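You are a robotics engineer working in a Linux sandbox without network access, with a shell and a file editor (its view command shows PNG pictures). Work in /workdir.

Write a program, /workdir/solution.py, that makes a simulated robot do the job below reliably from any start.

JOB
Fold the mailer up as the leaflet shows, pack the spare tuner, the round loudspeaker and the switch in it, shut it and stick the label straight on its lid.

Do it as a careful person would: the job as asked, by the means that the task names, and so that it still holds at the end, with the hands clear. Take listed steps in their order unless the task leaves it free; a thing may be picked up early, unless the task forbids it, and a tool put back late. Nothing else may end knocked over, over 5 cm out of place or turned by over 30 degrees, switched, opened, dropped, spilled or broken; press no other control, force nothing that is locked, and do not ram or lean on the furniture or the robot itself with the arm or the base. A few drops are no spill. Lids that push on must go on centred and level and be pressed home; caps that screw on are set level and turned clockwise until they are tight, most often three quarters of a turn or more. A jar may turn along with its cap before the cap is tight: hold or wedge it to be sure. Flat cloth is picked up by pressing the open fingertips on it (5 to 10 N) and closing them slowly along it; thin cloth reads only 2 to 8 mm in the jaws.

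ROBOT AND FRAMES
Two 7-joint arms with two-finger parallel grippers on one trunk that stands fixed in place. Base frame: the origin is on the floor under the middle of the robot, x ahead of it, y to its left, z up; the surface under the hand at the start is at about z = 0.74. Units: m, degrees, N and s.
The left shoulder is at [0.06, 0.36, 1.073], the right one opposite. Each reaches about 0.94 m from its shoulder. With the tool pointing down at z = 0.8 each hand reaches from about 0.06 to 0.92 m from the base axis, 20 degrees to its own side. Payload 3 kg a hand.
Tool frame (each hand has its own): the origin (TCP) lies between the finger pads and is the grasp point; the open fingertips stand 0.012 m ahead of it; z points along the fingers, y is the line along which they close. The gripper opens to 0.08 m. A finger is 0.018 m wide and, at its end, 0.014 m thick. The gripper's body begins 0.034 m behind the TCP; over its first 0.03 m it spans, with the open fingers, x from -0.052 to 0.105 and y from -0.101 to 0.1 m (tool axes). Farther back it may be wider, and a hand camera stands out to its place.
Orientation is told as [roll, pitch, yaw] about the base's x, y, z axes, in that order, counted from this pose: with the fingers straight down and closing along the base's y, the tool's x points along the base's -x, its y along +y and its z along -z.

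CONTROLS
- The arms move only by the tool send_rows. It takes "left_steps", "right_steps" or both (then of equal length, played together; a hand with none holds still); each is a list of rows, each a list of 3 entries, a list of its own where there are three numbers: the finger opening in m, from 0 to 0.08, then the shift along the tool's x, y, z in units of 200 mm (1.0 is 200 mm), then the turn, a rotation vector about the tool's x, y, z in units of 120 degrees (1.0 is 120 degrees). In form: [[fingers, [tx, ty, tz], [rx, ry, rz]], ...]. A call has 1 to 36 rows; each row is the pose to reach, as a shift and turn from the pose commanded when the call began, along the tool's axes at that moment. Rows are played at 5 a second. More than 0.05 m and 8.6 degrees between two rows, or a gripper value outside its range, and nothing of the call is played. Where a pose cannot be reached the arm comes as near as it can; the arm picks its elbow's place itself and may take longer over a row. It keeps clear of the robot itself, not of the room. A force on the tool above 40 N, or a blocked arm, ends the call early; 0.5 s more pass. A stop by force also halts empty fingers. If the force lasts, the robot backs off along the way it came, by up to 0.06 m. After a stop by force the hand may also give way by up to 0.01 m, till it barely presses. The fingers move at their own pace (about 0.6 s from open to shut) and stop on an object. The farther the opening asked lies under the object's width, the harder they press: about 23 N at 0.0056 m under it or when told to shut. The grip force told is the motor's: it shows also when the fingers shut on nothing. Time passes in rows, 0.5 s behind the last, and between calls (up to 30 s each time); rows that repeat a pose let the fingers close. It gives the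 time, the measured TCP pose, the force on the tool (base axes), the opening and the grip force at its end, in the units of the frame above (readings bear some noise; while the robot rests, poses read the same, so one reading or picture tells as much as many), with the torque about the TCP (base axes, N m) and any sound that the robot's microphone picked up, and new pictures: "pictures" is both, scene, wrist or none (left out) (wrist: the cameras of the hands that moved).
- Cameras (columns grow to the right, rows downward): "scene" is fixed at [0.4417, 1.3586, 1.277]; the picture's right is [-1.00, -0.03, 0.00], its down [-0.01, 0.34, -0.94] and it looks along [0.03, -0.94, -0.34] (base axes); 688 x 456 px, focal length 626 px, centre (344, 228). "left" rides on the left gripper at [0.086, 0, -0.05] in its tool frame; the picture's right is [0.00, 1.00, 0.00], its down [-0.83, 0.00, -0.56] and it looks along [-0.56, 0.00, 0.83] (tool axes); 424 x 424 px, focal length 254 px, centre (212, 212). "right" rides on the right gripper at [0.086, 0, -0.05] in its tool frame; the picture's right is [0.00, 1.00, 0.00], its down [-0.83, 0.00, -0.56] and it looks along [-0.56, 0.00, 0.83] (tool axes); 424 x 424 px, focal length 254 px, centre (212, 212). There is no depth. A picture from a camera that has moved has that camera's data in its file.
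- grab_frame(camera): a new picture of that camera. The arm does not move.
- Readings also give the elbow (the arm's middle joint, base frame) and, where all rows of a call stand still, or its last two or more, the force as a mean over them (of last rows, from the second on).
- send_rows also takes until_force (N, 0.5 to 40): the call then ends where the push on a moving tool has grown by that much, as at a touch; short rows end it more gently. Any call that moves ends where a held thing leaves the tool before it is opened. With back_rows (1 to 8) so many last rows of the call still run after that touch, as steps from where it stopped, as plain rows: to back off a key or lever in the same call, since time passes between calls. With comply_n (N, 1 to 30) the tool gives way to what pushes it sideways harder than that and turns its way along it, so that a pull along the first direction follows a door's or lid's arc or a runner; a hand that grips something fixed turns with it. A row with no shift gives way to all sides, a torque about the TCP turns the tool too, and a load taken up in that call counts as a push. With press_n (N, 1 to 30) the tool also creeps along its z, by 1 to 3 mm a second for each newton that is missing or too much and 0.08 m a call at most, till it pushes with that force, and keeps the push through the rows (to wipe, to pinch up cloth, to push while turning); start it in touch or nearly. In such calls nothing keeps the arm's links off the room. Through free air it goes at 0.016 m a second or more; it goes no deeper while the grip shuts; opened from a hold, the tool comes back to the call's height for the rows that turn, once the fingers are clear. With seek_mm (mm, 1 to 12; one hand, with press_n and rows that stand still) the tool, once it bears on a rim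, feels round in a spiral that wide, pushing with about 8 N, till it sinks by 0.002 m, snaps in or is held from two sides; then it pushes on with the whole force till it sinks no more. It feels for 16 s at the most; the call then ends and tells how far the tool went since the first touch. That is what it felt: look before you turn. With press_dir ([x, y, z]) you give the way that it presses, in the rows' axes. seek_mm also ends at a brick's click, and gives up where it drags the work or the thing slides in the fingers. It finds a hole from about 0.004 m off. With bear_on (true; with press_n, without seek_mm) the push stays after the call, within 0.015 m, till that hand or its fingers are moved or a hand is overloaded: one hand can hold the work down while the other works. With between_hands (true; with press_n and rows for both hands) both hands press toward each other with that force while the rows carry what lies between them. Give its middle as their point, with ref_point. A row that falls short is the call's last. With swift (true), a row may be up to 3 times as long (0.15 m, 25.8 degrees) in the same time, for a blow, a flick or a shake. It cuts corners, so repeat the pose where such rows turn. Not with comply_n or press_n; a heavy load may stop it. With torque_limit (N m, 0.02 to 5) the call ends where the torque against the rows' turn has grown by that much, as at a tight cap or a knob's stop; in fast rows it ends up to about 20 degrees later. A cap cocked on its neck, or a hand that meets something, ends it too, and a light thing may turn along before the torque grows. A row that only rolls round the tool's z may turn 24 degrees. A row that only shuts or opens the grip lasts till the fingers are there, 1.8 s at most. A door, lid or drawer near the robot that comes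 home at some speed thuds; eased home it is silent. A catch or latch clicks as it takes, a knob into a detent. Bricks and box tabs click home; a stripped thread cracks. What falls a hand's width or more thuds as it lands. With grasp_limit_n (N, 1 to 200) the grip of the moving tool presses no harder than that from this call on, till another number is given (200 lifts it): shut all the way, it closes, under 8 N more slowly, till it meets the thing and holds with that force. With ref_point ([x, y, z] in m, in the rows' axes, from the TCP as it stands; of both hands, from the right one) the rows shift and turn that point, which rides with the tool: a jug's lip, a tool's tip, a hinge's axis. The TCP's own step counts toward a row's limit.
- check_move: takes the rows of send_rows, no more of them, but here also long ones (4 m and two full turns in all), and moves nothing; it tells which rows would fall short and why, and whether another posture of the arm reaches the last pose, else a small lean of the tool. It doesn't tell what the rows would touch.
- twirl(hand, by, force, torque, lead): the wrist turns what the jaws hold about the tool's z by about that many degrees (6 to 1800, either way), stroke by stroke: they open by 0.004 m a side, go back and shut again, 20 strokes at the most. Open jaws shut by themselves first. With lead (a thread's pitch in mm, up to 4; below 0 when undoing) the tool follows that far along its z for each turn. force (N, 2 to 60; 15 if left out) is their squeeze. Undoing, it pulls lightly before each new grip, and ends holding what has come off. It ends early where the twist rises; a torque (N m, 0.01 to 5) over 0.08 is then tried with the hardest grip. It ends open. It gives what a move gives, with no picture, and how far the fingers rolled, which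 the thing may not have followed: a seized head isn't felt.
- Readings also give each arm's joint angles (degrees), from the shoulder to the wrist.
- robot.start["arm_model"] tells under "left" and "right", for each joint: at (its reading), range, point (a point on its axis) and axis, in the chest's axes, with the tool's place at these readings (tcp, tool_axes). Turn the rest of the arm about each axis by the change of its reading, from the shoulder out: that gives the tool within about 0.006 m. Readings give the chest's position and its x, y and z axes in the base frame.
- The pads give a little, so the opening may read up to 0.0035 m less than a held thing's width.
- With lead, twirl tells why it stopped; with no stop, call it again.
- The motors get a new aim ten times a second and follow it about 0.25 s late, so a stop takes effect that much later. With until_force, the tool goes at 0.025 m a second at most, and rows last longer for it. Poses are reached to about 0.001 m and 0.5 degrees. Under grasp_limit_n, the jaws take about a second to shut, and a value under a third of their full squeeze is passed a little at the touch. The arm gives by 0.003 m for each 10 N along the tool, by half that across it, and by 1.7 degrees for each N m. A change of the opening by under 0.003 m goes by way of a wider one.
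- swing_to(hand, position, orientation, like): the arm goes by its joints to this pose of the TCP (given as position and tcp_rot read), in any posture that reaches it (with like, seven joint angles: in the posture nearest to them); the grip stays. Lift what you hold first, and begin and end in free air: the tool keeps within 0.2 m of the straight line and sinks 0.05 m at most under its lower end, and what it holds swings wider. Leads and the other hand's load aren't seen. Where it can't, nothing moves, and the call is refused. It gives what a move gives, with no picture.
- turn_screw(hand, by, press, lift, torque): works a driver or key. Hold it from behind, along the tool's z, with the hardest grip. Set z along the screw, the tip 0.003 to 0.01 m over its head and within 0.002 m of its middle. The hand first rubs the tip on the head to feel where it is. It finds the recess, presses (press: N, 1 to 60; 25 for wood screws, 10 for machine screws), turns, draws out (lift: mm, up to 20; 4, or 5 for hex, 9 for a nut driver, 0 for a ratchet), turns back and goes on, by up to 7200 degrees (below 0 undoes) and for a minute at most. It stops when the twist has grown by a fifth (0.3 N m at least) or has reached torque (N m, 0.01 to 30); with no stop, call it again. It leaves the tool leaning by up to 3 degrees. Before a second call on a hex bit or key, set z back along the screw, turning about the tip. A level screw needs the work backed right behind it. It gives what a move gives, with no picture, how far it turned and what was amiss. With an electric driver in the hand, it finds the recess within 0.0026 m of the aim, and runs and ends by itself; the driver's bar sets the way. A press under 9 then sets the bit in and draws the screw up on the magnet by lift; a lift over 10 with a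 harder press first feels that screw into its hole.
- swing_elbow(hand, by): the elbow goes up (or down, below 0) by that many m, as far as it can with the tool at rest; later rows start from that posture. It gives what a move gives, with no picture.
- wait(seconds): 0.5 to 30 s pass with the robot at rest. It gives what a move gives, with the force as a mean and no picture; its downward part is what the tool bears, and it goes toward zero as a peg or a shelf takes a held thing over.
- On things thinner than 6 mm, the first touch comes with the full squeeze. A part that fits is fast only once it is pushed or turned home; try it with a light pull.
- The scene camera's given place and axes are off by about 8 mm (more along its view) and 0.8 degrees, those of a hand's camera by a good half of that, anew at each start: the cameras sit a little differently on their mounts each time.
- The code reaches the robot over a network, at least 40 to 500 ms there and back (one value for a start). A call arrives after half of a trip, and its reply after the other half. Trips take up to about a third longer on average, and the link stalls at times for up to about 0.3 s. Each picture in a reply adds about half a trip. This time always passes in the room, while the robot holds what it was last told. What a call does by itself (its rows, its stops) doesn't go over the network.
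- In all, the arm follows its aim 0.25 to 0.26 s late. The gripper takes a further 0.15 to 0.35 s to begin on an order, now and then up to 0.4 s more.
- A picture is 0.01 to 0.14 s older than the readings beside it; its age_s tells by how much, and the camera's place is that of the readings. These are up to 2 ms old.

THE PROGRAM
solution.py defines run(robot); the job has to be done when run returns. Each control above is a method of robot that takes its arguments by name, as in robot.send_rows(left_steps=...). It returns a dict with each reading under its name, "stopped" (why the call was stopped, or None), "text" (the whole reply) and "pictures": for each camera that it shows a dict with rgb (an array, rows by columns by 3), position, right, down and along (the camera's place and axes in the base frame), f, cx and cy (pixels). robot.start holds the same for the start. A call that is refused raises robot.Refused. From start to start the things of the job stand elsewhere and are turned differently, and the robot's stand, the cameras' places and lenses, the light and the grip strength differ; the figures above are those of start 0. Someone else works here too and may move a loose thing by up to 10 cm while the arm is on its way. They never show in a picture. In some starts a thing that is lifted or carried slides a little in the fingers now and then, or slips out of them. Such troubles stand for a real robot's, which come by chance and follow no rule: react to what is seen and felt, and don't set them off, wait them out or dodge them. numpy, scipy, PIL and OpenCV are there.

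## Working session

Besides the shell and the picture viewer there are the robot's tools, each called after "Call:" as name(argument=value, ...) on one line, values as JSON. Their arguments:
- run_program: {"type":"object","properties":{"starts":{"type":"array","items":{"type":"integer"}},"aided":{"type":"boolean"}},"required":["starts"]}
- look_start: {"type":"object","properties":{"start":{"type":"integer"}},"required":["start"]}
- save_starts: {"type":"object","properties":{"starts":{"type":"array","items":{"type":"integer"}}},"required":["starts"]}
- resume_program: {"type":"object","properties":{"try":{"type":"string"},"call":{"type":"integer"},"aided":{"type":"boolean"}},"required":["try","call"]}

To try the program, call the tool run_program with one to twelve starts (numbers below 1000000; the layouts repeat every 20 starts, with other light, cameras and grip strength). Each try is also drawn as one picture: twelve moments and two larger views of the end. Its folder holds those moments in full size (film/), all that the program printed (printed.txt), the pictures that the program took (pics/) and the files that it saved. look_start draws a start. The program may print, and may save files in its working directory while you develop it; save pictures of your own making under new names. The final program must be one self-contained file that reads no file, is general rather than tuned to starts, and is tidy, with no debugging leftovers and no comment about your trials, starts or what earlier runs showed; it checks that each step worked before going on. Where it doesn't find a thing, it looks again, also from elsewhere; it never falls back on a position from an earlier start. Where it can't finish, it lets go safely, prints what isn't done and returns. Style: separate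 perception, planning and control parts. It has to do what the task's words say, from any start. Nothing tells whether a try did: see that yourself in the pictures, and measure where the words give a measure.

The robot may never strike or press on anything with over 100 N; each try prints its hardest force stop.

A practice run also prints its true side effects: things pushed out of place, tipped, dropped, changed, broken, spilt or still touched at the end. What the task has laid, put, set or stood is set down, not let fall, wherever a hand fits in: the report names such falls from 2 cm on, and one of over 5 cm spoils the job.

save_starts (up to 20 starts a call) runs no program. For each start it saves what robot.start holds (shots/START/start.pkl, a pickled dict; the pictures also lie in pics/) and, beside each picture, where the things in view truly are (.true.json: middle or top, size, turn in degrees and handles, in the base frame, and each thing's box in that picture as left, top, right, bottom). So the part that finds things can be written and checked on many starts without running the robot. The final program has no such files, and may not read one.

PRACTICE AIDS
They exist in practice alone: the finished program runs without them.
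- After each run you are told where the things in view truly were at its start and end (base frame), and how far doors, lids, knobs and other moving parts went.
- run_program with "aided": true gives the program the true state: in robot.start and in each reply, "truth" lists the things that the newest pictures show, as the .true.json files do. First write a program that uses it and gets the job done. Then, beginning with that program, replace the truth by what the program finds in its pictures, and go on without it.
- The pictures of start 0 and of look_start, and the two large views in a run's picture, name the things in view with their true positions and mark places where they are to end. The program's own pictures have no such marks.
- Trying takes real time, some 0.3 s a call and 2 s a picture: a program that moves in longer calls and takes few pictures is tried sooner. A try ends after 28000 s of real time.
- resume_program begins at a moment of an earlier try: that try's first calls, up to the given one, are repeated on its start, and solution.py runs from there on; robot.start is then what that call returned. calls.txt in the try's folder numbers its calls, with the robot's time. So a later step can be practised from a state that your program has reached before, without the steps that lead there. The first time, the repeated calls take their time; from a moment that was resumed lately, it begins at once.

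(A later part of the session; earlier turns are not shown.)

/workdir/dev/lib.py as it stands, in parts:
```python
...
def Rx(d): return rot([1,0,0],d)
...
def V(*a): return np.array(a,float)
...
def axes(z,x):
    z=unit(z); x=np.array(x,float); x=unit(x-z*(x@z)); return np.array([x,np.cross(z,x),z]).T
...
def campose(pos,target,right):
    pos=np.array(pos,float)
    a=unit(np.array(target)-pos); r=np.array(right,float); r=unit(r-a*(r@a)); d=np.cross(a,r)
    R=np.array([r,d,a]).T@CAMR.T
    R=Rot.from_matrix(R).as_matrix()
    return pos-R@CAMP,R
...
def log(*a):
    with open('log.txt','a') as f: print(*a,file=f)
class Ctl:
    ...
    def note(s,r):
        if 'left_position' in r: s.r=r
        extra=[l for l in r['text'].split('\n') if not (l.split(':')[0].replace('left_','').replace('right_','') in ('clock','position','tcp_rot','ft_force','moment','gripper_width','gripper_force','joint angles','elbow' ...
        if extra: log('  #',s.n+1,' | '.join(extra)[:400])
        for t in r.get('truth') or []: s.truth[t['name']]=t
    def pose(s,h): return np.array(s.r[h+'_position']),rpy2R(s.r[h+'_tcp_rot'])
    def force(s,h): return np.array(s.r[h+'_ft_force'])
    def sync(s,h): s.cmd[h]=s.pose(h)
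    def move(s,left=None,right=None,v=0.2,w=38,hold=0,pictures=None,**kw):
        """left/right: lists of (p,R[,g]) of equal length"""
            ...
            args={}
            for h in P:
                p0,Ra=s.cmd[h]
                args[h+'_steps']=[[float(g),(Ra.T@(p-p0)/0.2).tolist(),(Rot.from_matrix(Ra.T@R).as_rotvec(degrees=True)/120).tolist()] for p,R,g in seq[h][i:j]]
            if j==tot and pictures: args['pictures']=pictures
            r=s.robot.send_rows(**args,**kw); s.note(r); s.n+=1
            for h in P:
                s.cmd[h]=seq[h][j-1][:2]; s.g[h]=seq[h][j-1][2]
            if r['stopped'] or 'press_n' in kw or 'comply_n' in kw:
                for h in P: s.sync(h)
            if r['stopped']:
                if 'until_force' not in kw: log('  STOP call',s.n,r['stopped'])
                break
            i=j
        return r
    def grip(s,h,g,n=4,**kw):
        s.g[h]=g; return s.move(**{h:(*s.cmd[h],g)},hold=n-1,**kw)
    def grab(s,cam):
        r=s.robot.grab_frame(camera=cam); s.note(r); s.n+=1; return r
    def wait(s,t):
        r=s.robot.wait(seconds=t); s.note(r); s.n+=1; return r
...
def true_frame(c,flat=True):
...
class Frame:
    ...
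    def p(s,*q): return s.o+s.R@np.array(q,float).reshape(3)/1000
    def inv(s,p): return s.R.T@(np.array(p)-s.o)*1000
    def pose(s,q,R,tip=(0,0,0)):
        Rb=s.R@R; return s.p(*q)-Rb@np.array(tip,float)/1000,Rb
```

```bash
cd /workdir; d=$(ls -d runs/* | tail -1); grep -v "^right_\|^chest" $d/log.txt
```

```text
  # 1 left_mean force: [0.08, 0.1, 0.06] | right_mean force: [-2.26, -2.35, 14.52]
clock: 18.2
left_position: [0.4111, 0.3734, 1.0436]
left_tcp_rot: [0.0, 0.0, 0.0]
left_ft_force: [-1.0, 0.2, 0.1]
left_mean force: [0.08, 0.1, 0.06]
left_moment: [0.0, -0.01, -0.03]
left_gripper_width: 0.0802
left_gripper_force: 0.0
left_joint angles: [-6.0, -33.7, 3.7, 155.3, 2.4, 58.4, -4.2]
left_elbow: [-0.0443, 0.3415, 1.3811]
right joints allow a turn about the tool's z of: [200.0, -220.0]
  # 1 left hand out of reach, approached as far as the arm can: row 14 (row 14: the arm would meet the robot's body; short by 0.006 m and 4.0 degrees)
clock: 21.7
left_position: [0.3418, 0.2669, 0.9912]
left_tcp_rot: [16.3, -0.4, -95.4]
left_ft_force: [0.4, 0.1, 0.4]
left_moment: [0.02, 0.03, 0.0]
left_gripper_width: 0.0
left_gripper_force: 30.4
left_joint angles: [65.5, -75.9, -54.1, 173.7, -66.9, 70.4, -31.4]
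left_elbow: [-0.0018, 0.6567, 1.1959]
left hand out of reach, approached as far as the arm can: row 14 (row 14: the arm would meet the robot's body; short by 0.006 m and 4.0 degrees)
left joints allow a turn about the tool's z of: [10.0, -150.0]
['stopped', 'text', 'clock', 'left_position', 'left_tcp_rot', 'left_ft_force', 'left_moment', 'left_gripper_width', 'left_gripper_force', 'left_joint angles', 'left_elbow', 'left hand out of reach, approached as far as the arm can', 'right_position', 'right_tcp_rot', 'right_ft_force', 'right_moment', 'right_gripper_width', 'right_gripper_force', 'right_joint angles', 'right_elbow', "left joints allow a turn about the tool's z of", 'chest position', 'chest axes', 'truth', 'pictures']
{'stopped': None, 'text': "left hand would fall short: row 1 (row 1: the arm would meet the robot's body; short by 0.145 m and 43.0 degrees; another posture of the arm reaches the last pose)", 'left hand would fall short': "row 1 (row 1: the arm would meet the robot's body; short by 0.145 m and 43.0 degrees; another posture of the arm reaches the last pose)", 'truth': [{'name': 'mailer', 'centre': [0.422, 0.047, 0.741], 'size': [0.186, 0.107, 0.003], 'yaw': -99.0, 'tilt': 0, 'foot_top_z': [0.74, 0.743]}, {'name': 'spare tuner', 'centre': [0.67, 0.503, 0.753], 'size': [0.04, 0.071, 0.015], 'yaw': 65.0, 'tilt': 0, 'foot_top_z': [0.746, 0.761]}, {'name': 'mailer inside', 'top': [0.425, 0.047, 0.743], 'size': [0.142, 0.08], 'yaw': -99.0}, {'name': 'round loudspeaker', 'centre': [0.641, 0.428, 0.757], 'size': [0.05, 0.05, 0.022], 'yaw': -25.0, 'tilt': 0, 'foot_top_z': [0.746, 0.768]}, {'name': 'switch', 'centre': [0.608, 0.355, 0.755], 'size': [0.054, 0.03, 0.019], 'yaw': -25.0, 'tilt': 0, 'foot_top_z': [0.746, 0.765]}, {'name': 'label', 'centre': [0.537,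 -0.276, 0.815], 'size': [0.08, 0.066, 0.0], 'yaw': -89.0, 'tilt': 0, 'foot_top_z': [0.815, 0.816]}, {'name': 'mailer right outer wall', 'centre': [0.404, -0.072, 0.741], 'moves': 'turns', 'axis': [-0.99, 0.15, 0.0], 'pivot': [0.408, -0.045, 0.741], 'now': 0.0, 'shut_open': [90.0, 0.0]}, {'name': 'mailer right back ear', 'centre': [0.483, -0.076, 0.742], 'handles': [[0.477, -0.094, 0.742]], 'moves': 'turns', 'axis': [-0.99, 0.15, 0.0], 'pivot': [0.489, -0.054, 0.741], 'now': 0.0, 'shut_open': [90.0, 0.0]}, {'name': 'mailer right wall top', 'centre': [0.399, -0.103, 0.742], 'moves': 'turns', 'axis': [-0.99, 0.15, 0.0], 'pivot': [0.399, -0.099, 0.742], 'now': -0.0, 'shut_open': [90.0, 0.0]}, {'name': 'mailer back wall', 'centre': [0.502, 0.035, 0.741], 'moves': 'turns', 'axis': [-0.15, -0.99, 0.0], 'pivot': [0.474, 0.039, 0.741], 'now': 0.0, 'shut_open': [90.0, 0.0]}, {'name': 'mailer right front ear', 'centre': [0.326, -0.053, 0.742], 'handles': [[0.327, -0.071, 0.742]], 'moves': 'turns', 'axis': [-0.99, 0.15, 0.0], 'pivot': [0.327, -0.029, 0.741], 'now': 0.1, 'shut_open': [90.0, 0.0]}, {'name': 'mailer right inner wall', 'centre': [0.394, -0.133, 0.742], 'handles': [[0.392, -0.152, 0.742]], 'moves': 'turns', 'axis': [-0.99, 0.15, 0.0], 'pivot': [0.398, -0.106, 0.742], 'now': -0.0, 'shut_open': [90.0, 0.0]}, {'name': 'mailer front wall', 'centre': [0.342, 0.059, 0.741], 'moves': 'turns', 'axis': [0.15, 0.99, 0.0], 'pivot': [0.369, 0.055, 0.741], 'now': -0.0, 'shut_open': [90.0, 0.0]}, {'name': 'mailer right lid wing', 'centre': [0.566, -0.077, 0.742], 'handles': [[0.574, -0.097, 0.742]], 'moves': 'turns', 'axis': [-0.99, 0.15, 0.0], 'pivot': [0.566, -0.057, 0.742], 'now': 0.0, 'shut_open': [90.0, 0.0]}, {'name': 'mailer lid', 'centre': [0.58, 0.024, 0.742], 'moves': 'turns',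 'axis': [-0.15, -0.99, 0.0], 'pivot': [0.529, 0.031, 0.742], 'now': 0.0, 'shut_open': [90.0, 0.0]}, {'name': 'mailer left outer wall', 'centre': [0.44, 0.167, 0.742], 'moves': 'turns', 'axis': [0.99, -0.15, 0.0], 'pivot': [0.435, 0.14, 0.742], 'now': 0.0, 'shut_open': [90.0, 0.0]}], 'pictures': {}}
  # 2 left hand out of reach, approached as far as the arm can: row 1 (row 1: the arm would meet the robot's body; short by 0.025 m and 7.0 degrees)
clock: 22.9
left_position: [0.3413, 0.2672, 0.9916]
left_tcp_rot: [16.3, -0.3, -95.2]
left_ft_force: [0.0, 0.6, 0.0]
left_moment: [-0.04, -0.01, 0.05]
left_gripper_width: 0.0
left_gripper_force: 31.0
left_joint angles: [65.4, -75.9, -53.9, 173.7, -66.7, 70.4, -31.3]
left_elbow: [-0.0023, 0.6545, 1.1983]
left hand out of reach, approached as far as the arm can: row 1 (row 1: the arm would meet the robot's body; short by 0.025 m and 7.0 degrees)
left joints allow a turn about the tool's z of: [10.0, -150.0]
['stopped', 'text', 'clock', 'left_position', 'left_tcp_rot', 'left_ft_force', 'left_moment', 'left_gripper_width', 'left_gripper_force', 'left_joint angles', 'left_elbow', 'left hand out of reach, approached as far as the arm can', 'right_position', 'right_tcp_rot', 'right_ft_force', 'right_moment', 'right_gripper_width', 'right_gripper_force', 'right_joint angles', 'right_elbow', "left joints allow a turn about the tool's z of", 'chest position', 'chest axes', 'truth', 'pictures']
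```

```bash
cd /workdir; python3 - <<'E'
s=open('dev/lib.py').read()
s=s.replace("'ft_force','moment'","'ft_force','mean force','moment'")
s=s.replace("return np.array(s.r[h+'_ft_force'])","return np.array(s.r.get(h+'_mean force',s.r[h+'_ft_force']))")
s=s.replace("""            if r['stopped'] or 'press_n'""","""            short=any('out of reach' in k for k in r)
            if short: r['stopped']='short'
            if r['stopped'] or 'press_n'""")
s=s.replace("""        if 'left_position' in r: s.r=r
""","""        if 'left_position' in r:
            s.r=r
            with open('joints.txt','a') as f: print(json.dumps([s.n+1]+[r[h+k] for h in H for k in('_position','_tcp_rot','_joint angles')]),file=f)
""")
open('dev/lib.py','w').write(s)
E
cat > dev/x3.py <<'E'
def run(robot):
    c=Ctl(robot); M=true_frame(c); X=70
    def rep(t):
        log(t,'R',M.inv(c.pose('right')[0]).round(1),'F',(M.R.T@c.force('right')).round(2),'L',M.inv(c.pose('left')[0]).round(1),(M.R.T@c.force('left')).round(1),'fw',c.truth.get('mailer front wall',{}).get('now'),c.truth['mailer']['centre'],c.truth['mailer']['yaw'],c.truth['mailer']['tilt'])
    c.move(right=(c.cmd['right'][0]+V(0,0,0.02),c.cmd['right'][1]))
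    c.move(right=(M.p(30,15,120),c.cmd['right'][1],0))
    # drag with the pad's corner
    RD=axes((0,-0.4,-1),(0,-1,0))
    c.move(right=(*M.pose((0,0,60),RD),0.0))
    tip=(-8.5,0,11.4)
    c.move(right=M.pose((0,0,8),RD,tip))
    c.move(right=M.pose((0,0,0),RD,tip),v=0.02,hold=3,pictures='scene'); rep('down')
    c.move(right=M.pose((0,-25,0),RD,tip),v=0.03,hold=3,pictures='scene'); rep('drag')
    c.move(right=M.pose((0,-25,200),RD,tip),pictures='both'); rep('up')
    M=true_frame(c); log(M.o,M.yaw)
    RR=axes((0,1,-1.2),(0,1,1))
    c.move(right=[(M.p(100,-50,220),M.R@axes((0,0,-1),(1,0,0))),(M.p(X,-130,130),M.R@RR)])
    RL=axes((0,0,-1),(-1,0,0))
    c.move(left=(*M.pose((-78,15,100),RL),0.04))
    c.move(left=M.pose((-78,15,20),RL))
    c.move(left=M.pose((-78,15,10),RL),v=0.02,hold=3); rep('down')
    tip=(8.5,0,11.4)
    c.move(right=M.pose((X,-125,-3),RR,tip),v=0.1,pictures='wrist'); rep('below')
    c.move(right=M.pose((X,-104,-6),RR,tip),v=0.05,hold=3,pictures='wrist'); rep('under')
    def at(a,r=46): return M.pose((X,-53.5-r*np.cos(np.radians(a)),r*np.sin(np.radians(a))),RR,tip)
    for a in (0,4,8,15,30):
        c.move(right=at(a),v=0.03);c.wait(2);c.grab('right'); rep(a)
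    c.move(right=at(0),v=0.03);c.wait(2);c.grab('right'); rep('rel')
    for a in (30,45,60):
        c.move(right=at(a),v=0.03);c.wait(2);c.grab('right'); rep(a)
    c.move(right=[at(30),at(0)],v=0.05);c.wait(1);c.grab('right'); rep('rel')
    for a in (45,60,75,90):
        c.move(right=at(a),v=0.03);c.wait(2);c.grab('right'); rep(a)
    c.move(right=[at(60),at(30),at(10)],v=0.05);c.wait(1);c.grab('right'); rep('rel')
    c.wait(10);c.grab('right'); rep('10s')
    c.wait(30);c.grab('right'); rep('30s')
E
cat dev/lib.py dev/x3.py > solution.py
```

```text
(no output)
```

Call:
resume_program(try="runs/007_start18", call=6, aided=true)

```text
start 18: the program ran to its end; ended at 150 s after 63 calls; force stops 0; side effects: pc mailer is still touched; picture: runs/009_start18/film.png
truly, at the start (base frame, m): mailer middle [0.438, 0.041, 0.741], turned -98.0 degrees; spare tuner middle [0.67, 0.503, 0.753], turned 65.0 degrees; mailer inside top [0.442, 0.041, 0.743], turned -98.0 degrees; round loudspeaker middle [0.641, 0.428, 0.757], turned -25.0 degrees; switch middle [0.608, 0.355, 0.755], turned -25.0 degrees; label middle [0.537, -0.276, 0.815], turned -89.0 degrees; mailer right back ear middle [0.501, -0.082, 0.741], turned to 0.0 degrees (shut 90.0, open 0.0); mailer right lid wing middle [0.584, -0.082, 0.741], turned to 0.0 degrees (shut 90.0, open 0.0); mailer right outer wall middle [0.422, -0.078, 0.741], turned to -0.0 degrees (shut 90.0, open 0.0); mailer right wall top middle [0.417, -0.109, 0.741], turned to 0.0 degrees (shut 90.0, open 0.0); mailer right inner wall middle [0.413, -0.139, 0.741], turned to 0.0 degrees (shut 90.0, open 0.0); mailer back wall middle [0.519, 0.03, 0.741], turned to -0.0 degrees (shut 90.0,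 open 0.0); mailer lid middle [0.597, 0.019, 0.741], turned to -0.0 degrees (shut 90.0, open 0.0); label feeder middle [0.587, -0.276, 0.777], turned -89.0 degrees; mailer right front ear middle [0.344, -0.06, 0.741], turned to -0.0 degrees (shut 90.0, open 0.0); mailer left inner wall middle [0.463, 0.222, 0.741], turned to 0.0 degrees (shut 90.0, open 0.0)
truly, at the end (base frame, m): mailer middle [0.423, 0.05, 0.741], turned -90.0 degrees; spare tuner middle [0.67, 0.503, 0.753], turned 65.0 degrees; mailer inside top [0.427, 0.05, 0.743], turned -90.0 degrees; round loudspeaker middle [0.641, 0.428, 0.757], turned -25.0 degrees; switch middle [0.608, 0.355, 0.755], turned -25.0 degrees; mailer left outer wall middle [0.423, 0.171, 0.742], turned to 0.9 degrees (shut 90.0, open 0.0); mailer left back ear middle [0.502, 0.164, 0.742], turned to 1.3 degrees (shut 90.0, open 0.0); mailer front wall middle [0.347, 0.05, 0.756], turned to 33.3 degrees (shut 90.0, open 0.0); mailer left wall top middle [0.423, 0.202, 0.742], turned to -0.0 degrees (shut 90.0, open 0.0); mailer right front ear middle [0.348, -0.063, 0.756], turned to 0.0 degrees (shut 90.0, open 0.0); mailer left front ear middle [0.347, 0.164, 0.756], turned to -0.0 degrees (shut 90.0, open 0.0); mailer back wall middle [0.504, 0.051, 0.742], turned to 0.0 degrees (shut 90.0, open 0.0); mailer left inner wall middle [0.423, 0.233, 0.743], turned to -0.0 degrees (shut 90.0, open 0.0); mailer right outer wall middle [0.423, -0.071, 0.742], turned to 0.0 degrees (shut 90.0, open 0.0); mailer left lid wing middle [0.584, 0.153, 0.742], turned to 1.3 degrees (shut 90.0, open 0.0); mailer lid middle [0.583, 0.051, 0.742], turned to -0.0 degrees (shut 90.0, open 0.0)
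truly, parts that move: mailer right back ear turns from 90 (shut) to 0 (open) degrees: 0 at the start, 0 to 0 on the way, 0 at the end; mailer right lid wing turns from 90 (shut) to 0 (open) degrees: 0 at the start, 0 to 0 on the way, 0 at the end; mailer right outer wall turns from 90 (shut) to 0 (open) degrees: -0 at the start, -0 to -0 on the way, 0 at the end; mailer right wall top turns from 90 (shut) to 0 (open) degrees: 0 at the start, 0 to 0 on the way, -0 at the end; mailer right inner wall turns from 90 (shut) to 0 (open) degrees: 0 at the start, 0 to 0 on the way, -0 at the end; mailer back wall turns from 90 (shut) to 0 (open) degrees: -0 at the start, -0 to 0.8 on the way, 0 at the end; mailer lid turns from 90 (shut) to 0 (open) degrees: -0 at the start, -0 to -0 on the way, -0 at the end; mailer right front ear turns from 90 (shut) to 0 (open) degrees: -0 at the start, -0 to -0 on the way, 0 at the end
```

```bash
cd /workdir; d=$(ls -d runs/* | tail -1); cat $d/log.txt | cut -c1-200
```

```text
down R [-0.3 -1.2 17.6] F [ 1.9  -1.41  9.34] L [-321.2  -59.1  303.6] [ 0.3  0.3 -0.1] fw 0.1 [0.422, 0.047, 0.741] -99.0 0
drag R [ -0.9 -24.6  17.5] F [1.45 3.9  9.14] L [-321.1  -59.   303.5] [ 0.  -0.   0.2] fw 0.1 [0.409, 0.051, 0.741] -99.0 0
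up R [ -0.4 -28.2 212.4] F [ 0.44 -0.24 -0.5 ] L [-321.2  -58.8  303.3] [0.4 0.3 0.3] fw 0.1 [0.408, 0.051, 0.742] -99.0 0
[0.4104 0.0503 0.74  ] -98.13703349349115
down R [  69.1 -129.7  130.6] F [-0.12 -0.14  0.12] L [-77.7  14.8  15.1] [-2.4 -3.9 13.9] fw 0.1 [0.408, 0.051, 0.741] -99.0 0
below R [  69.9 -138.    -0.6] F [ 0.83 -0.18  0.  ] L [-77.7  14.8  15.1] [-1.8 -4.5 13.3] fw 0.1 [0.408, 0.051, 0.741] -99.0 0
under R [  69.4 -117.3   -2.4] F [ 0.47 -1.53 -0.99] L [-77.6  15.6  15.3] [-1.8 -1.7 12.8] fw 1.1 [0.41, 0.05, 0.741] -98.0 0
0 R [  70.8 -113.5    3. ] F [ 2.02 -3.15 -1.53] L [-77.2  16.3  15.3] [-0.3  2.1 11.9] fw 6.1 [0.412, 0.05, 0.742] -97.0 0
4 R [  70.3 -112.9    6.2] F [ 2.38 -3.34 -1.97] L [-77.3  16.4  15.5] [-0.1  2.  12.3] fw 8.0 [0.412, 0.05, 0.743] -97.0 1
8 R [  70.3 -112.5    9.6] F [ 1.22 -2.32 -2.37] L [-77.4  16.4  15.7] [-0.3  1.6 13. ] fw 9.4 [0.412, 0.05, 0.744] -97.0 2
15 R [  70.1 -111.6   15. ] F [ 1.44 -2.57 -2.9 ] L [-77.4  16.5  16.2] [-0.5  1.8 14. ] fw 11.4 [0.413, 0.05, 0.746] -97.0 3
30 R [  70.8 -107.6   26.5] F [ 2.94 -4.34 -3.07] L [-77.1  17.5  17.4] [-0.1  2.3 16.4] fw 15.8 [0.414, 0.05, 0.751] -96.0 6
rel R [  69.  -111.8    3.7] F [-0.14 -0.28 -0.99] L [-77.1  17.1  15.2] [-0.3  3.7 11.3] fw 7.1 [0.414, 0.05, 0.741] -96.0 0
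30 R [  69.8 -107.    25.1] F [ 0.75 -2.68 -3.1 ] L [-76.8  17.2  17. ] [ 0.8  2.5 15.1] fw 17.0 [0.415, 0.049, 0.749] -95.0 5
45 R [  70.1 -100.2   34.9] F [ 3.31 -4.52 -2.28] L [-77.   18.   16.7] [ 0.   2.5 14.8] fw 29.5 [0.417, 0.049, 0.748] -95.0 4
60 R [ 69.9 -90.1  42.7] F [ 1.57 -3.35 -2.05] L [-77.2  17.9  16. ] [ 1.   5.4 12.8] fw 46.0 [0.417, 0.049, 0.745] -94.0 2
rel R [  69.5 -112.1    4.1] F [ 0.17  0.   -0.07] L [-77.6  17.3  15.2] [ 0.1  4.  12. ] fw 22.9 [0.416, 0.05, 0.741] -95.0 0
45 R [ 69.4 -98.4  35.4] F [-0.19 -0.92 -2.44] L [-77.5  17.2  15.5] [ 0.2  3.2 12.5] fw 37.9 [0.416, 0.049, 0.743] -95.0 1
60 R [ 69.6 -90.6  43. ] F [ 1.08 -2.79 -1.89] L [-77.4  17.3  15.5] [ 0.7  3.4 12.4] fw 48.7 [0.417, 0.049, 0.743] -94.0 1
75 R [ 71.1 -78.7  47. ] F [ 2.68 -3.69 -0.87] L [-77.7  17.6  15.3] [-0.3  4.3 12. ] fw 58.5 [0.42, 0.05, 0.742] -92.0 1
90 R [ 71.1 -68.8  49. ] F [ 5.54 -6.08 -0.39] L [-78.7  17.7  15.5] [-3.5  5.4 12.3] fw 61.5 [0.425, 0.051, 0.743] -89.0 1
rel R [  69.9 -111.3   12.3] F [0.11 0.19 0.11] L [-78.7  16.7  15.2] [-2.7  2.9 12.4] fw 33.4 [0.423, 0.051, 0.741] -90.0 0
10s R [  69.9 -111.3   12.3] F [ 0.05  0.02 -0.01] L [-78.5  16.6  15.2] [-2.5  2.6 12.5] fw 33.4 [0.423, 0.051, 0.741] -90.0 0
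30s R [  70.  -111.4   12.3] F [ 0.01 -0.02 -0.02] L [-77.5  16.3  15.2] [-1.6  1.7 12.7] fw 33.3 [0.423, 0.05, 0.741] -90.0 0
```

```bash
cd /workdir; cat > dev/x2.py <<'E'
def run(robot):
    c=Ctl(robot); M=true_frame(c)
    RR=axes((0,0,-1),(-1,0,0))
    def rep(t):
        log(t,'R',M.inv(c.pose('right')[0]).round(1),'F',(M.R.T@c.force('right')).round(1),'g',c.r['right_gripper_width'],c.r['right_gripper_force'],'fw',c.truth.get('mailer front wall',{}).get('now'),M.inv(c.truth['mailer']['centre']).round(0),c.truth['mailer']['yaw'],c.truth['mailer']['tilt'])
    for q in [(0,60,400),(0,170,190),(110,80,150),(130,-30,170),(-30,-60,170)]:
        p,R=campose(M.p(q[0]-10,q[1],q[2]),M.p(q[0],q[1],0),M.R@V(0,1,0)); c.move(right=(p,R),hold=2,pictures='wrist')
    X=25
    c.move(right=(*M.pose((X,-80,100),RR),0.07))
    def ps(a,g,dz=0,gc=None):
        R=Rx(-a)@RR; piv=V(X,-46+14,2.5+dz); return (M.p(*(piv+Rx(-a)@V(0,-14-g/2,12))),M.R@R,(g if gc is None else gc)/1000)
    c.move(right=ps(-2,62,8,66))
    c.move(right=ps(-2,62,-5,66),v=0.02,hold=3); rep('down')
    c.g['right']=0
    c.move(right=ps(-2,62,-5,0),hold=6,grasp_limit_n=10); rep('sq')
    for a in (-1,0,1,2,4,6,10,15,20,25,30):
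        c.move(right=ps(a,62,-5,0),w=15,hold=1); rep(a)
    c.move(right=ps(30,62,-5,0),pictures='both')
E
cat dev/lib.py dev/x2.py > solution.py
```

```text
(no output)
```

Call:
run_program(starts=[16], aided=true)

```text
start 16: the program ran to its end; ended at 38 s after 21 calls; force stops 0; side effects: none; picture: runs/010_start16/film.png
truly, at the start (base frame, m): mailer middle [0.436, -0.097, 0.741], turned -15.0 degrees; spare tuner middle [0.423, 0.311, 0.753], turned -158.0 degrees; mailer inside top [0.437, -0.093, 0.743], turned -15.0 degrees; round loudspeaker middle [0.495, 0.346, 0.757], turned 112.0 degrees; switch middle [0.569, 0.377, 0.755], turned 112.0 degrees; label middle [0.436, -0.42, 0.815], turned -99.0 degrees; mailer right outer wall middle [0.553, -0.127, 0.741], turned to -0.0 degrees (shut 90.0, open 0.0); mailer right wall top middle [0.583, -0.135, 0.741], turned to 0.0 degrees (shut 90.0, open 0.0); mailer right front ear middle [0.525, -0.203, 0.741], turned to -0.0 degrees (shut 90.0, open 0.0); mailer right inner wall middle [0.612, -0.143, 0.741], turned to 0.0 degrees (shut 90.0, open 0.0); mailer right back ear middle [0.566, -0.048, 0.741], turned to 0.0 degrees (shut 90.0, open 0.0); mailer front wall middle [0.415, -0.175, 0.741], turned to 0.0 degrees (shut 90.0, open 0.0); mailer back wall middle [0.456, -0.018, 0.741], turned to -0.0 degrees (shut 90.0, open 0.0); order board middle [0.495, 0.346, 0.743], turned 112.0 degrees; mailer right lid wing middle [0.575, 0.033, 0.741], turned to 0.0 degrees (shut 90.0, open 0.0); mailer tuck flap middle [0.496, 0.132, 0.741], turned to -0.0 degrees (shut 90.0, open 0.0)
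truly, at the end (base frame, m): mailer middle [0.434, -0.107, 0.742], turned -15.0 degrees; spare tuner middle [0.423, 0.311, 0.753], turned -158.0 degrees; mailer inside top [0.436, -0.103, 0.743], turned -15.0 degrees; round loudspeaker middle [0.495, 0.346, 0.757], turned 112.0 degrees; switch middle [0.569, 0.377, 0.755], turned 112.0 degrees; label middle [0.436, -0.42, 0.815], turned -99.0 degrees; mailer front wall middle [0.414, -0.185, 0.742], turned to 0.1 degrees (shut 90.0, open 0.0); mailer right front ear middle [0.523, -0.213, 0.742], turned to 0.0 degrees (shut 90.0, open 0.0); mailer right outer wall middle [0.551, -0.139, 0.742], turned to 0.3 degrees (shut 90.0, open 0.0); mailer back wall middle [0.456, -0.029, 0.742], turned to -0.0 degrees (shut 90.0, open 0.0); mailer right wall top middle [0.581, -0.147, 0.742], turned to -0.1 degrees (shut 90.0, open 0.0); mailer left front ear middle [0.304, -0.155, 0.742], turned to 0.0 degrees (shut 90.0, open 0.0); mailer left outer wall middle [0.318, -0.076, 0.742], turned to 0.1 degrees (shut 90.0, open 0.0); mailer right back ear middle [0.565, -0.06, 0.742], turned to 0.0 degrees (shut 90.0, open 0.0); mailer right inner wall middle [0.61, -0.154, 0.742], turned to -0.0 degrees (shut 90.0, open 0.0); mailer left wall top middle [0.288, -0.068, 0.742], turned to -0.0 degrees (shut 90.0, open 0.0)
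truly, parts that move: mailer right outer wall turns from 90 (shut) to 0 (open) degrees: -0 at the start, -0 to 0.7 on the way, 0.3 at the end; mailer right wall top turns from 90 (shut) to 0 (open) degrees: 0 at the start, -0.1 to 0 on the way, -0.1 at the end; mailer right front ear turns from 90 (shut) to 0 (open) degrees: -0 at the start, -0 to -0 on the way, 0 at the end; mailer right inner wall turns from 90 (shut) to 0 (open) degrees: 0 at the start, 0 to 0 on the way, -0 at the end; mailer right back ear turns from 90 (shut) to 0 (open) degrees: 0 at the start, 0 to 0 on the way, 0 at the end; mailer front wall turns from 90 (shut) to 0 (open) degrees: 0 at the start, 0 to 8.3 on the way, 0.1 at the end; mailer back wall turns from 90 (shut) to 0 (open) degrees: -0 at the start, -0 to -0 on the way, -0 at the end; mailer right lid wing turns from 90 (shut) to 0 (open) degrees: 0 at the start, 0 to 0 on the way, 0 at the end
```

```bash
cd /workdir; d=$(ls -d runs/* | tail -1); cat $d/log.txt | cut -c1-200; ls $d/pics | grep png
```

```text
down R [ 25.6 -77.5  13.8] F [-4.1 -3.9 16.7] g 0.0658 0.1 fw 0.0 [ 0. -0.  1.] -15.0 0
sq R [ 25.8 -77.2  13.9] F [-2.4 -2.9 18.1] g 0.0624 8.6 fw 0.0 [ 0. -0.  1.] -15.0 0
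-1 R [ 26.1 -76.7  13.9] F [-2.2 -4.  13.1] g 0.0613 10.6 fw 0.3 [1. 1. 1.] -15.0 0
0 R [ 26.2 -76.6  14.4] F [-1.8 -3.1 12.6] g 0.0616 9.6 fw 1.3 [1. 1. 1.] -15.0 0
1 R [ 26.5 -76.2  15.1] F [-1.  -2.8 11.6] g 0.0613 9.6 fw 2.4 [1. 1. 1.] -15.0 0
2 R [ 26.4 -76.   15.6] F [ 0.8 -0.9 10.3] g 0.0612 9.8 fw 3.5 [1. 1. 1.] -15.0 0
4 R [ 26.2 -75.6  16.9] F [ 1.2 -1.5  8.3] g 0.0609 8.8 fw 5.9 [1. 1. 1.] -15.0 0
6 R [ 26.3 -75.1  18.1] F [-0.4 -1.9 11.2] g 0.0605 9.9 fw 8.3 [1. 1. 1.] -15.0 0
10 R [ 26.1 -73.1  20.6] F [-0.   2.2  6.3] g 0.0425 0.8 fw 0.1 [ 1. -3.  1.] -15.0 0
15 R [ 25.5 -72.5  20.8] F [-1.1  0.7  2.2] g 0.0191 0.1 fw 0.1 [ 2. -9.  1.] -15.0 0
20 R [ 25.  -70.5  25.4] F [0. 0. 0.] g 0.0002 4.4 fw 0.1 [  1. -10.   2.] -15.0 0
25 R [ 25.2 -67.6  28.4] F [ 0.3 -0.  -0.7] g 0.0002 5.3 fw 0.1 [  1. -10.   2.] -15.0 0
30 R [ 25.9 -64.8  30.8] F [-0.2  0.4  0.3] g 0.0002 4.8 fw 0.1 [  1. -10.   2.] -15.0 0
000_left.png
000_right.png
000_scene.png
001_right.png
002_right.png
003_right.png
005_right.png
006_right.png
026_right.png
026_scene.png
```

```bash
cd /workdir; cat > dev/rect.py <<'E'
import numpy as np, cv2, json, sys
from PIL import Image
def load(f):
    cam=json.load(open(f.replace('.png','.json'))); cam={k:np.array(v) if isinstance(v,list) else v for k,v in cam.items()}
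    cam['rgb']=np.array(Image.open(f).convert('RGB')); return cam
def proj(cam,P):
    d=P-cam['position']; z=d@cam['along']
    return np.stack([cam['cx']+cam['f']*(d@cam['right'])/z,cam['cy']+cam['f']*(d@cam['down'])/z],-1)
def rectify(cam,o,yaw,x0,x1,y0,y1,s,z=0.743):
    X,Y=np.meshgrid(np.arange(x0,x1,1/s),np.arange(y1,y0,-1/s)); a=np.radians(yaw)
    P=np.stack([o[0]+(np.cos(a)*X-np.sin(a)*Y)/1000,o[1]+(np.sin(a)*X+np.cos(a)*Y)/1000,X*0+z],-1)
    uv=proj(cam,P).astype(np.float32)-0.5
    return cv2.remap(cam['rgb'],uv[...,0],uv[...,1],cv2.INTER_CUBIC)
def grid(im,x0,y1,s,step=10):
    im=im.copy(); ov=im.copy()
    for x in range(int(np.ceil(x0/step))*step,int(x0+im.shape[1]/s),step):
        cv2.line(ov,(int((x-x0)*s),0),(int((x-x0)*s),im.shape[0]),(0,255,255),1)
        if x%20==0: cv2.putText(im,str(x),(int((x-x0)*s)+2,12),0,0.4,(255,255,0),1)
    for y in range(int(y1//step)*step,int(y1-im.shape[0]/s),-step):
        cv2.line(ov,(0,int((y1-y)*s)),(im.shape[1],int((y1-y)*s)),(0,255,255),1)
        if y%20==0: cv2.putText(im,str(y),(2,int((y1-y)*s)-2),0,0.4,(255,255,0),1)
    return cv2.addWeighted(im,0.8,ov,0.2,0)
E
python3 - <<'E'
import sys; sys.path.insert(0,'dev')
from rect import *
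p='runs/010_start16/pics/'
o=(0.4358,-0.0966);yaw=-14.8
a=grid(rectify(load(p+'002_right.png'),o,yaw,-20,140,90,275,5),-20,275,5)
b=grid(rectify(load(p+'005_right.png'),o,yaw,60,220,-120,65,5),60,65,5)
c=grid(rectify(load(p+'003_right.png'),o,yaw,60,220,30,130,5),60,130,5)
d=grid(rectify(load(p+'006_right.png'),o,yaw,-140,20,-120,-20,5),-140,-20,5)
Image.fromarray(np.vstack([np.hstack([a,b]),np.hstack([c,d])])).save('view/m.png')
E
```

```text
(no output)
```

View /workdir/view/m.png

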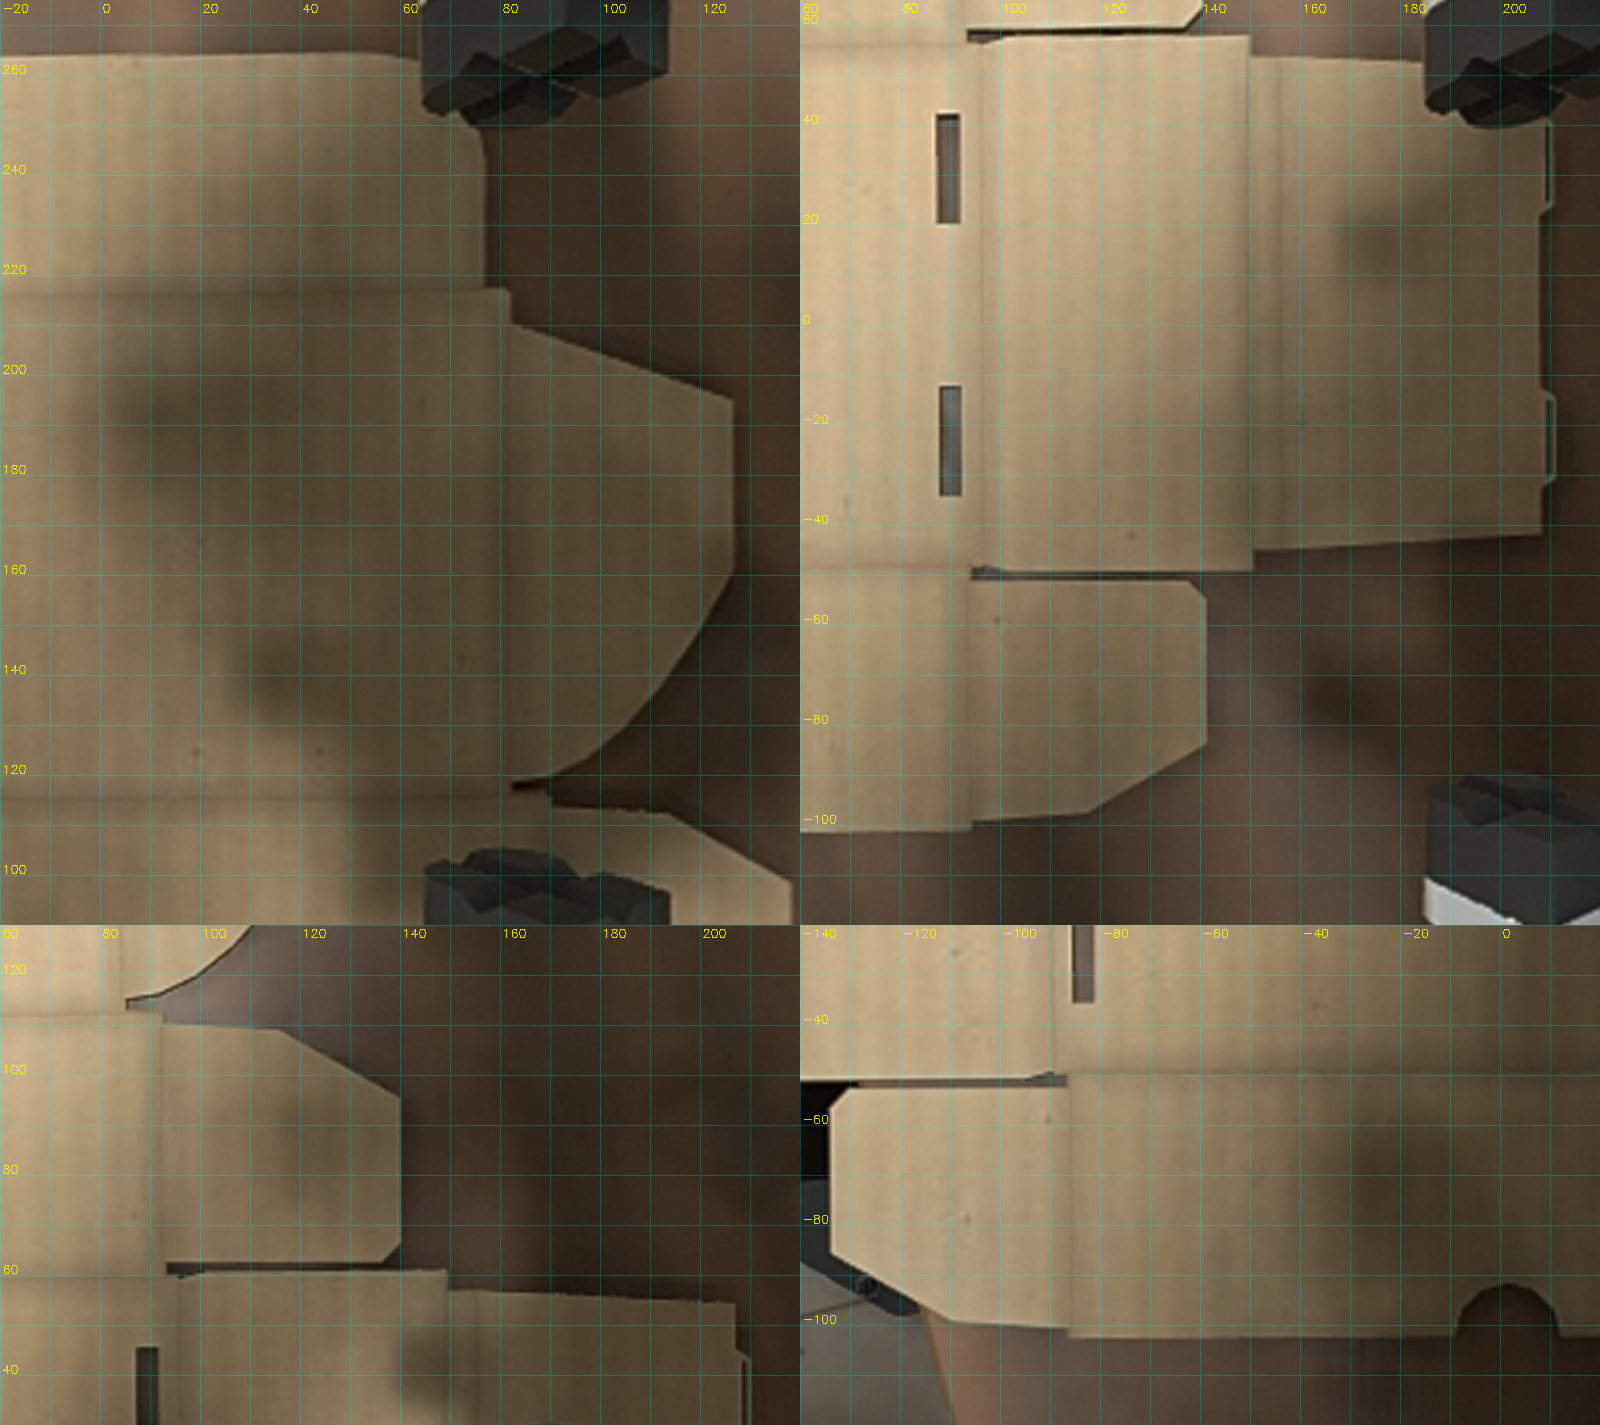

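```bash
cd /workdir; cat > dev/x2.py <<'E'
def run(robot):
    c=Ctl(robot); M=true_frame(c)
    RR=axes((0,0,-1),(-1,0,0))
    def fw(): return c.truth.get('mailer front wall',{}).get('now')
    def rep(t):
        log(t,'R',M.inv(c.pose('right')[0]).round(1),'F',(M.R.T@c.force('right')).round(1),'g',c.r['right_gripper_width'],c.r['right_gripper_force'],'fw',fw(),M.inv(c.truth['mailer']['centre']).round(0),c.truth['mailer']['yaw'],c.truth['mailer']['tilt'])
    X=25
    c.move(right=(*M.pose((X,-70,100),RR),0.08))
    def ps(a,g,dz=0,gc=None):
        R=Rx(-a)@RR; piv=V(X,-18,3+dz); return (M.p(*(piv+Rx(-a)@V(0,-14-g/2,12))),M.R@R,(g if gc is None else gc)/1000)
    def gap(a,t0):
        # opening at which the pad still bears on the edge
        e0=V(0,-53.5-54.5*np.cos(np.radians(t0)),1.5+54.5*np.sin(np.radians(t0)))-V(0,-18,3); h=e0[2]
        gs=np.arange(10,80,0.1); E=[np.linalg.norm(V(0,-18,3)+Rx(-a)@V(0,-14-g,h)-V(0,-53.5,1.5))-54.5 for g in gs]
        return gs[np.argmin(np.abs(E)+(gs<30)*9)]
    c.move(right=ps(-2,76,8,80))
    c.move(right=ps(-2,76,-7,80),v=0.03,hold=2); rep('down')
    c.g['right']=0
    c.move(right=ps(-2,76,-7,0),hold=4,grasp_limit_n=12); rep('sq')
    c.move(right=[ps(a,gap(a,0),-6,0) for a in (4,11,18,25,32,37)],w=40,hold=1); rep('c1')
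    c.move(right=[ps(37,g,-5) for g in (68,74,80)]+[ps(a,80,-5) for a in (30,23,16,8,0)],w=42,hold=1,pictures='both'); rep('rel')
    t0=fw()
    if t0<15: return
    g0=gap(0,t0)
    c.move(right=[ps(0,g,-6) for g in np.linspace(80,g0+2,4)]); c.g['right']=0
    c.move(right=ps(0,g0,-6,0),hold=2); rep('sq2')
    c.move(right=[ps(a,gap(a,t0),-6,0) for a in (7,14,21,28)],w=40,hold=1); rep('c2')
    g=c.r['right_gripper_width']*1000
    c.move(right=[ps(28,gg,-5) for gg in np.linspace(g+3,80,5)]+[ps(a,80,-3) for a in (21,14,7,0)]+[ps(0,80,60)],w=42,hold=1,pictures='both'); rep('rel')
    M=true_frame(c,False); M=Frame(c.truth['mailer']['centre'],c.truth['mailer']['yaw'])
    def gp(th,r,g):
        R=Rx(90-th)@RR; return (M.p(*(V(X,-53.5,1.5)+Rx(90-th)@V(0,0,r))),M.R@R,g/1000)
    t=max(fw(),60)
    c.move(right=[gp(t,90,40),gp(t,45,40)]); rep('over')
    c.grip('right',0,grasp_limit_n=200); rep('grip')
    for th in (75,90,105,125):
        c.move(right=[gp(a,45,0) for a in np.arange(t,th+0.1,5)]+[gp(th,45,0)],hold=3); rep(th); 
        t=th*0.65
        t=max(t,58)
        c.move(right=[gp(a,45,0) for a in np.arange(th,t,-5)]+[gp(t,45,0)]); c.grip('right',0.04); rep('  rel')
        c.grip('right',0)
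    c.grip('right',0.04); c.move(right=gp(t,120,0.04*1000),pictures='both')
    RL=axes((0,0,-1),(-1,0,0))
    M=Frame(c.truth['mailer']['centre'],c.truth['mailer']['yaw'])
    c.move(left=(M.p(0,170,150),M.R@axes((0,0,-1),(0,1,0)),0.08)); c.move(left=M.pose((0,170,22),axes((0,0,-1),(0,1,0))));c.move(left=M.pose((0,170,9),axes((0,0,-1),(0,1,0))),v=0.02)
    RP=axes((0,0.3,-1),(0,-1,0)); RP=axes((0,0,-1),(0,-1,0))
    c.move(right=(M.p(X,-100,120),M.R@RP,0))
    def at(a,r=42):
        a=np.radians(a); return M.pose((X,-53.5-r*np.cos(a)-1.5*np.sin(a),1.5+r*np.sin(a)-1.5*np.cos(a)),RP,(-8.5,0,11.4))
    c.move(right=at(65))
    for th in (135,145,155,165,175):
        c.move(right=[at(a) for a in range(70,th+1,10)]+[at(th)],v=0.05,hold=3); rep(th)
        c.move(right=[at(a) for a in range(th,64,-10)],v=0.05,hold=1); rep('  rel')
    c.wait(30); rep('30s')
E
cat dev/lib.py dev/x2.py > solution.py
```

```text
(no output)
```

Call:
run_program(starts=[16], aided=true)

```text
start 16: the program ran to its end; ended at 15 s after 6 calls; force stops 1, the hardest at 40 N; side effects: pc mailer is still touched; picture: runs/011_start16/film.png
truly, at the start (base frame, m): mailer middle [0.436, -0.097, 0.741], turned -15.0 degrees; spare tuner middle [0.423, 0.311, 0.753], turned -158.0 degrees; mailer inside top [0.437, -0.093, 0.743], turned -15.0 degrees; round loudspeaker middle [0.495, 0.346, 0.757], turned 112.0 degrees; switch middle [0.569, 0.377, 0.755], turned 112.0 degrees; label middle [0.436, -0.42, 0.815], turned -99.0 degrees; mailer right outer wall middle [0.553, -0.127, 0.741], turned to -0.0 degrees (shut 90.0, open 0.0); mailer right wall top middle [0.583, -0.135, 0.741], turned to 0.0 degrees (shut 90.0, open 0.0); mailer right front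 ear middle [0.525, -0.203, 0.741], turned to -0.0 degrees (shut 90.0, open 0.0); mailer right inner wall middle [0.612, -0.143, 0.741], turned to 0.0 degrees (shut 90.0, open 0.0); mailer right back ear middle [0.566, -0.048, 0.741], turned to 0.0 degrees (shut 90.0, open 0.0); mailer front wall middle [0.415, -0.175, 0.741], turned to 0.0 degrees (shut 90.0, open 0.0); mailer back wall middle [0.456, -0.018, 0.741], turned to -0.0 degrees (shut 90.0, open 0.0); order board middle [0.495, 0.346, 0.743], turned 112.0 degrees; mailer right lid wing middle [0.575, 0.033, 0.741], turned to 0.0 degrees (shut 90.0, open 0.0); mailer tuck flap middle [0.496, 0.132, 0.741], turned to -0.0 degrees (shut 90.0, open 0.0)
truly, at the end (base frame, m): mailer middle [0.44, -0.088, 0.741], turned -14.0 degrees; spare tuner middle [0.423, 0.311, 0.753], turned -158.0 degrees; mailer inside top [0.441, -0.084, 0.743], turned -14.0 degrees; round loudspeaker middle [0.495, 0.346, 0.757], turned 112.0 degrees; switch middle [0.569, 0.377, 0.755], turned 112.0 degrees; label middle [0.436, -0.42, 0.815], turned -99.0 degrees; mailer front wall middle [0.42, -0.166, 0.742], turned to 0.5 degrees (shut 90.0, open 0.0); mailer right front ear middle [0.53, -0.193, 0.742], turned to 0.5 degrees (shut 90.0, open 0.0); mailer right outer wall middle [0.557, -0.117, 0.742], turned to 0.5 degrees (shut 90.0, open 0.0); mailer left front ear middle [0.31, -0.137, 0.742], turned to 0.2 degrees (shut 90.0, open 0.0); mailer right wall top middle [0.587, -0.125, 0.742], turned to -0.0 degrees (shut 90.0, open 0.0); mailer back wall middle [0.459, -0.009, 0.742], turned to 0.0 degrees (shut 90.0, open 0.0); mailer left outer wall middle [0.322, -0.058, 0.742], turned to 0.3 degrees (shut 90.0, open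 0.0); mailer right back ear middle [0.569, -0.038, 0.742], turned to 0.4 degrees (shut 90.0, open 0.0); mailer right inner wall middle [0.616, -0.132, 0.742], turned to -0.0 degrees (shut 90.0, open 0.0); mailer left wall top middle [0.292, -0.051, 0.742], turned to -0.1 degrees (shut 90.0, open 0.0)
truly, parts that move: mailer right outer wall turns from 90 (shut) to 0 (open) degrees: -0 at the start, -0 to 0.7 on the way, 0.5 at the end; mailer right wall top turns from 90 (shut) to 0 (open) degrees: 0 at the start, 0 to 0 on the way, -0 at the end; mailer right front ear turns from 90 (shut) to 0 (open) degrees: -0 at the start, -0 to 0.5 on the way, 0.5 at the end; mailer right inner wall turns from 90 (shut) to 0 (open) degrees: 0 at the start, 0 to 0 on the way, -0 at the end; mailer right back ear turns from 90 (shut) to 0 (open) degrees: 0 at the start, 0 to 0.4 on the way, 0.4 at the end; mailer front wall turns from 90 (shut) to 0 (open) degrees: 0 at the start, 0 to 0.5 on the way, 0.5 at the end; mailer back wall turns from 90 (shut) to 0 (open) degrees: -0 at the start, -0 to 0.1 on the way, 0 at the end; mailer right lid wing turns from 90 (shut) to 0 (open) degrees: 0 at the start, 0 to 0 on the way, 0 at the end
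```

```bash
cd /workdir; d=$(ls -d runs/* | tail -1); cat $d/log.txt | cut -c1-200
```

```text
down R [ 25.2 -69.5  13.7] F [-5.8 -3.2 21.8] g 0.0799 0.1 fw 0.0 [ 0. -0.  1.] -15.0 0
sq R [ 26.4 -70.6  13.9] F [-2.8 -5.3 23.6] g 0.0723 10.6 fw 0.1 [1. 2. 1.] -14.0 0
c1 R [ 25.  -47.2  34. ] F [-0.5  0.4  0. ] g 0.0335 0.0 fw 0.1 [0. 1. 2.] -15.0 0
  # 6 stops so far: 1, the hardest at 40 N | stopped in row 4 (right hand): the force on the tool passed its limit at 40 N (the readings are from after the stop); the commanded pose is now the measure
  STOP call 6 stopped in row 4 (right hand): the force on the tool passed its limit at 40 N (the readings are from after the stop); the commanded pose is now the measured one
rel R [ 24.8 -50.2  43.2] F [1.  0.7 3.7] g 0.0741 0.0 fw 0.5 [ 2. 11.  1.] -14.0 0
```

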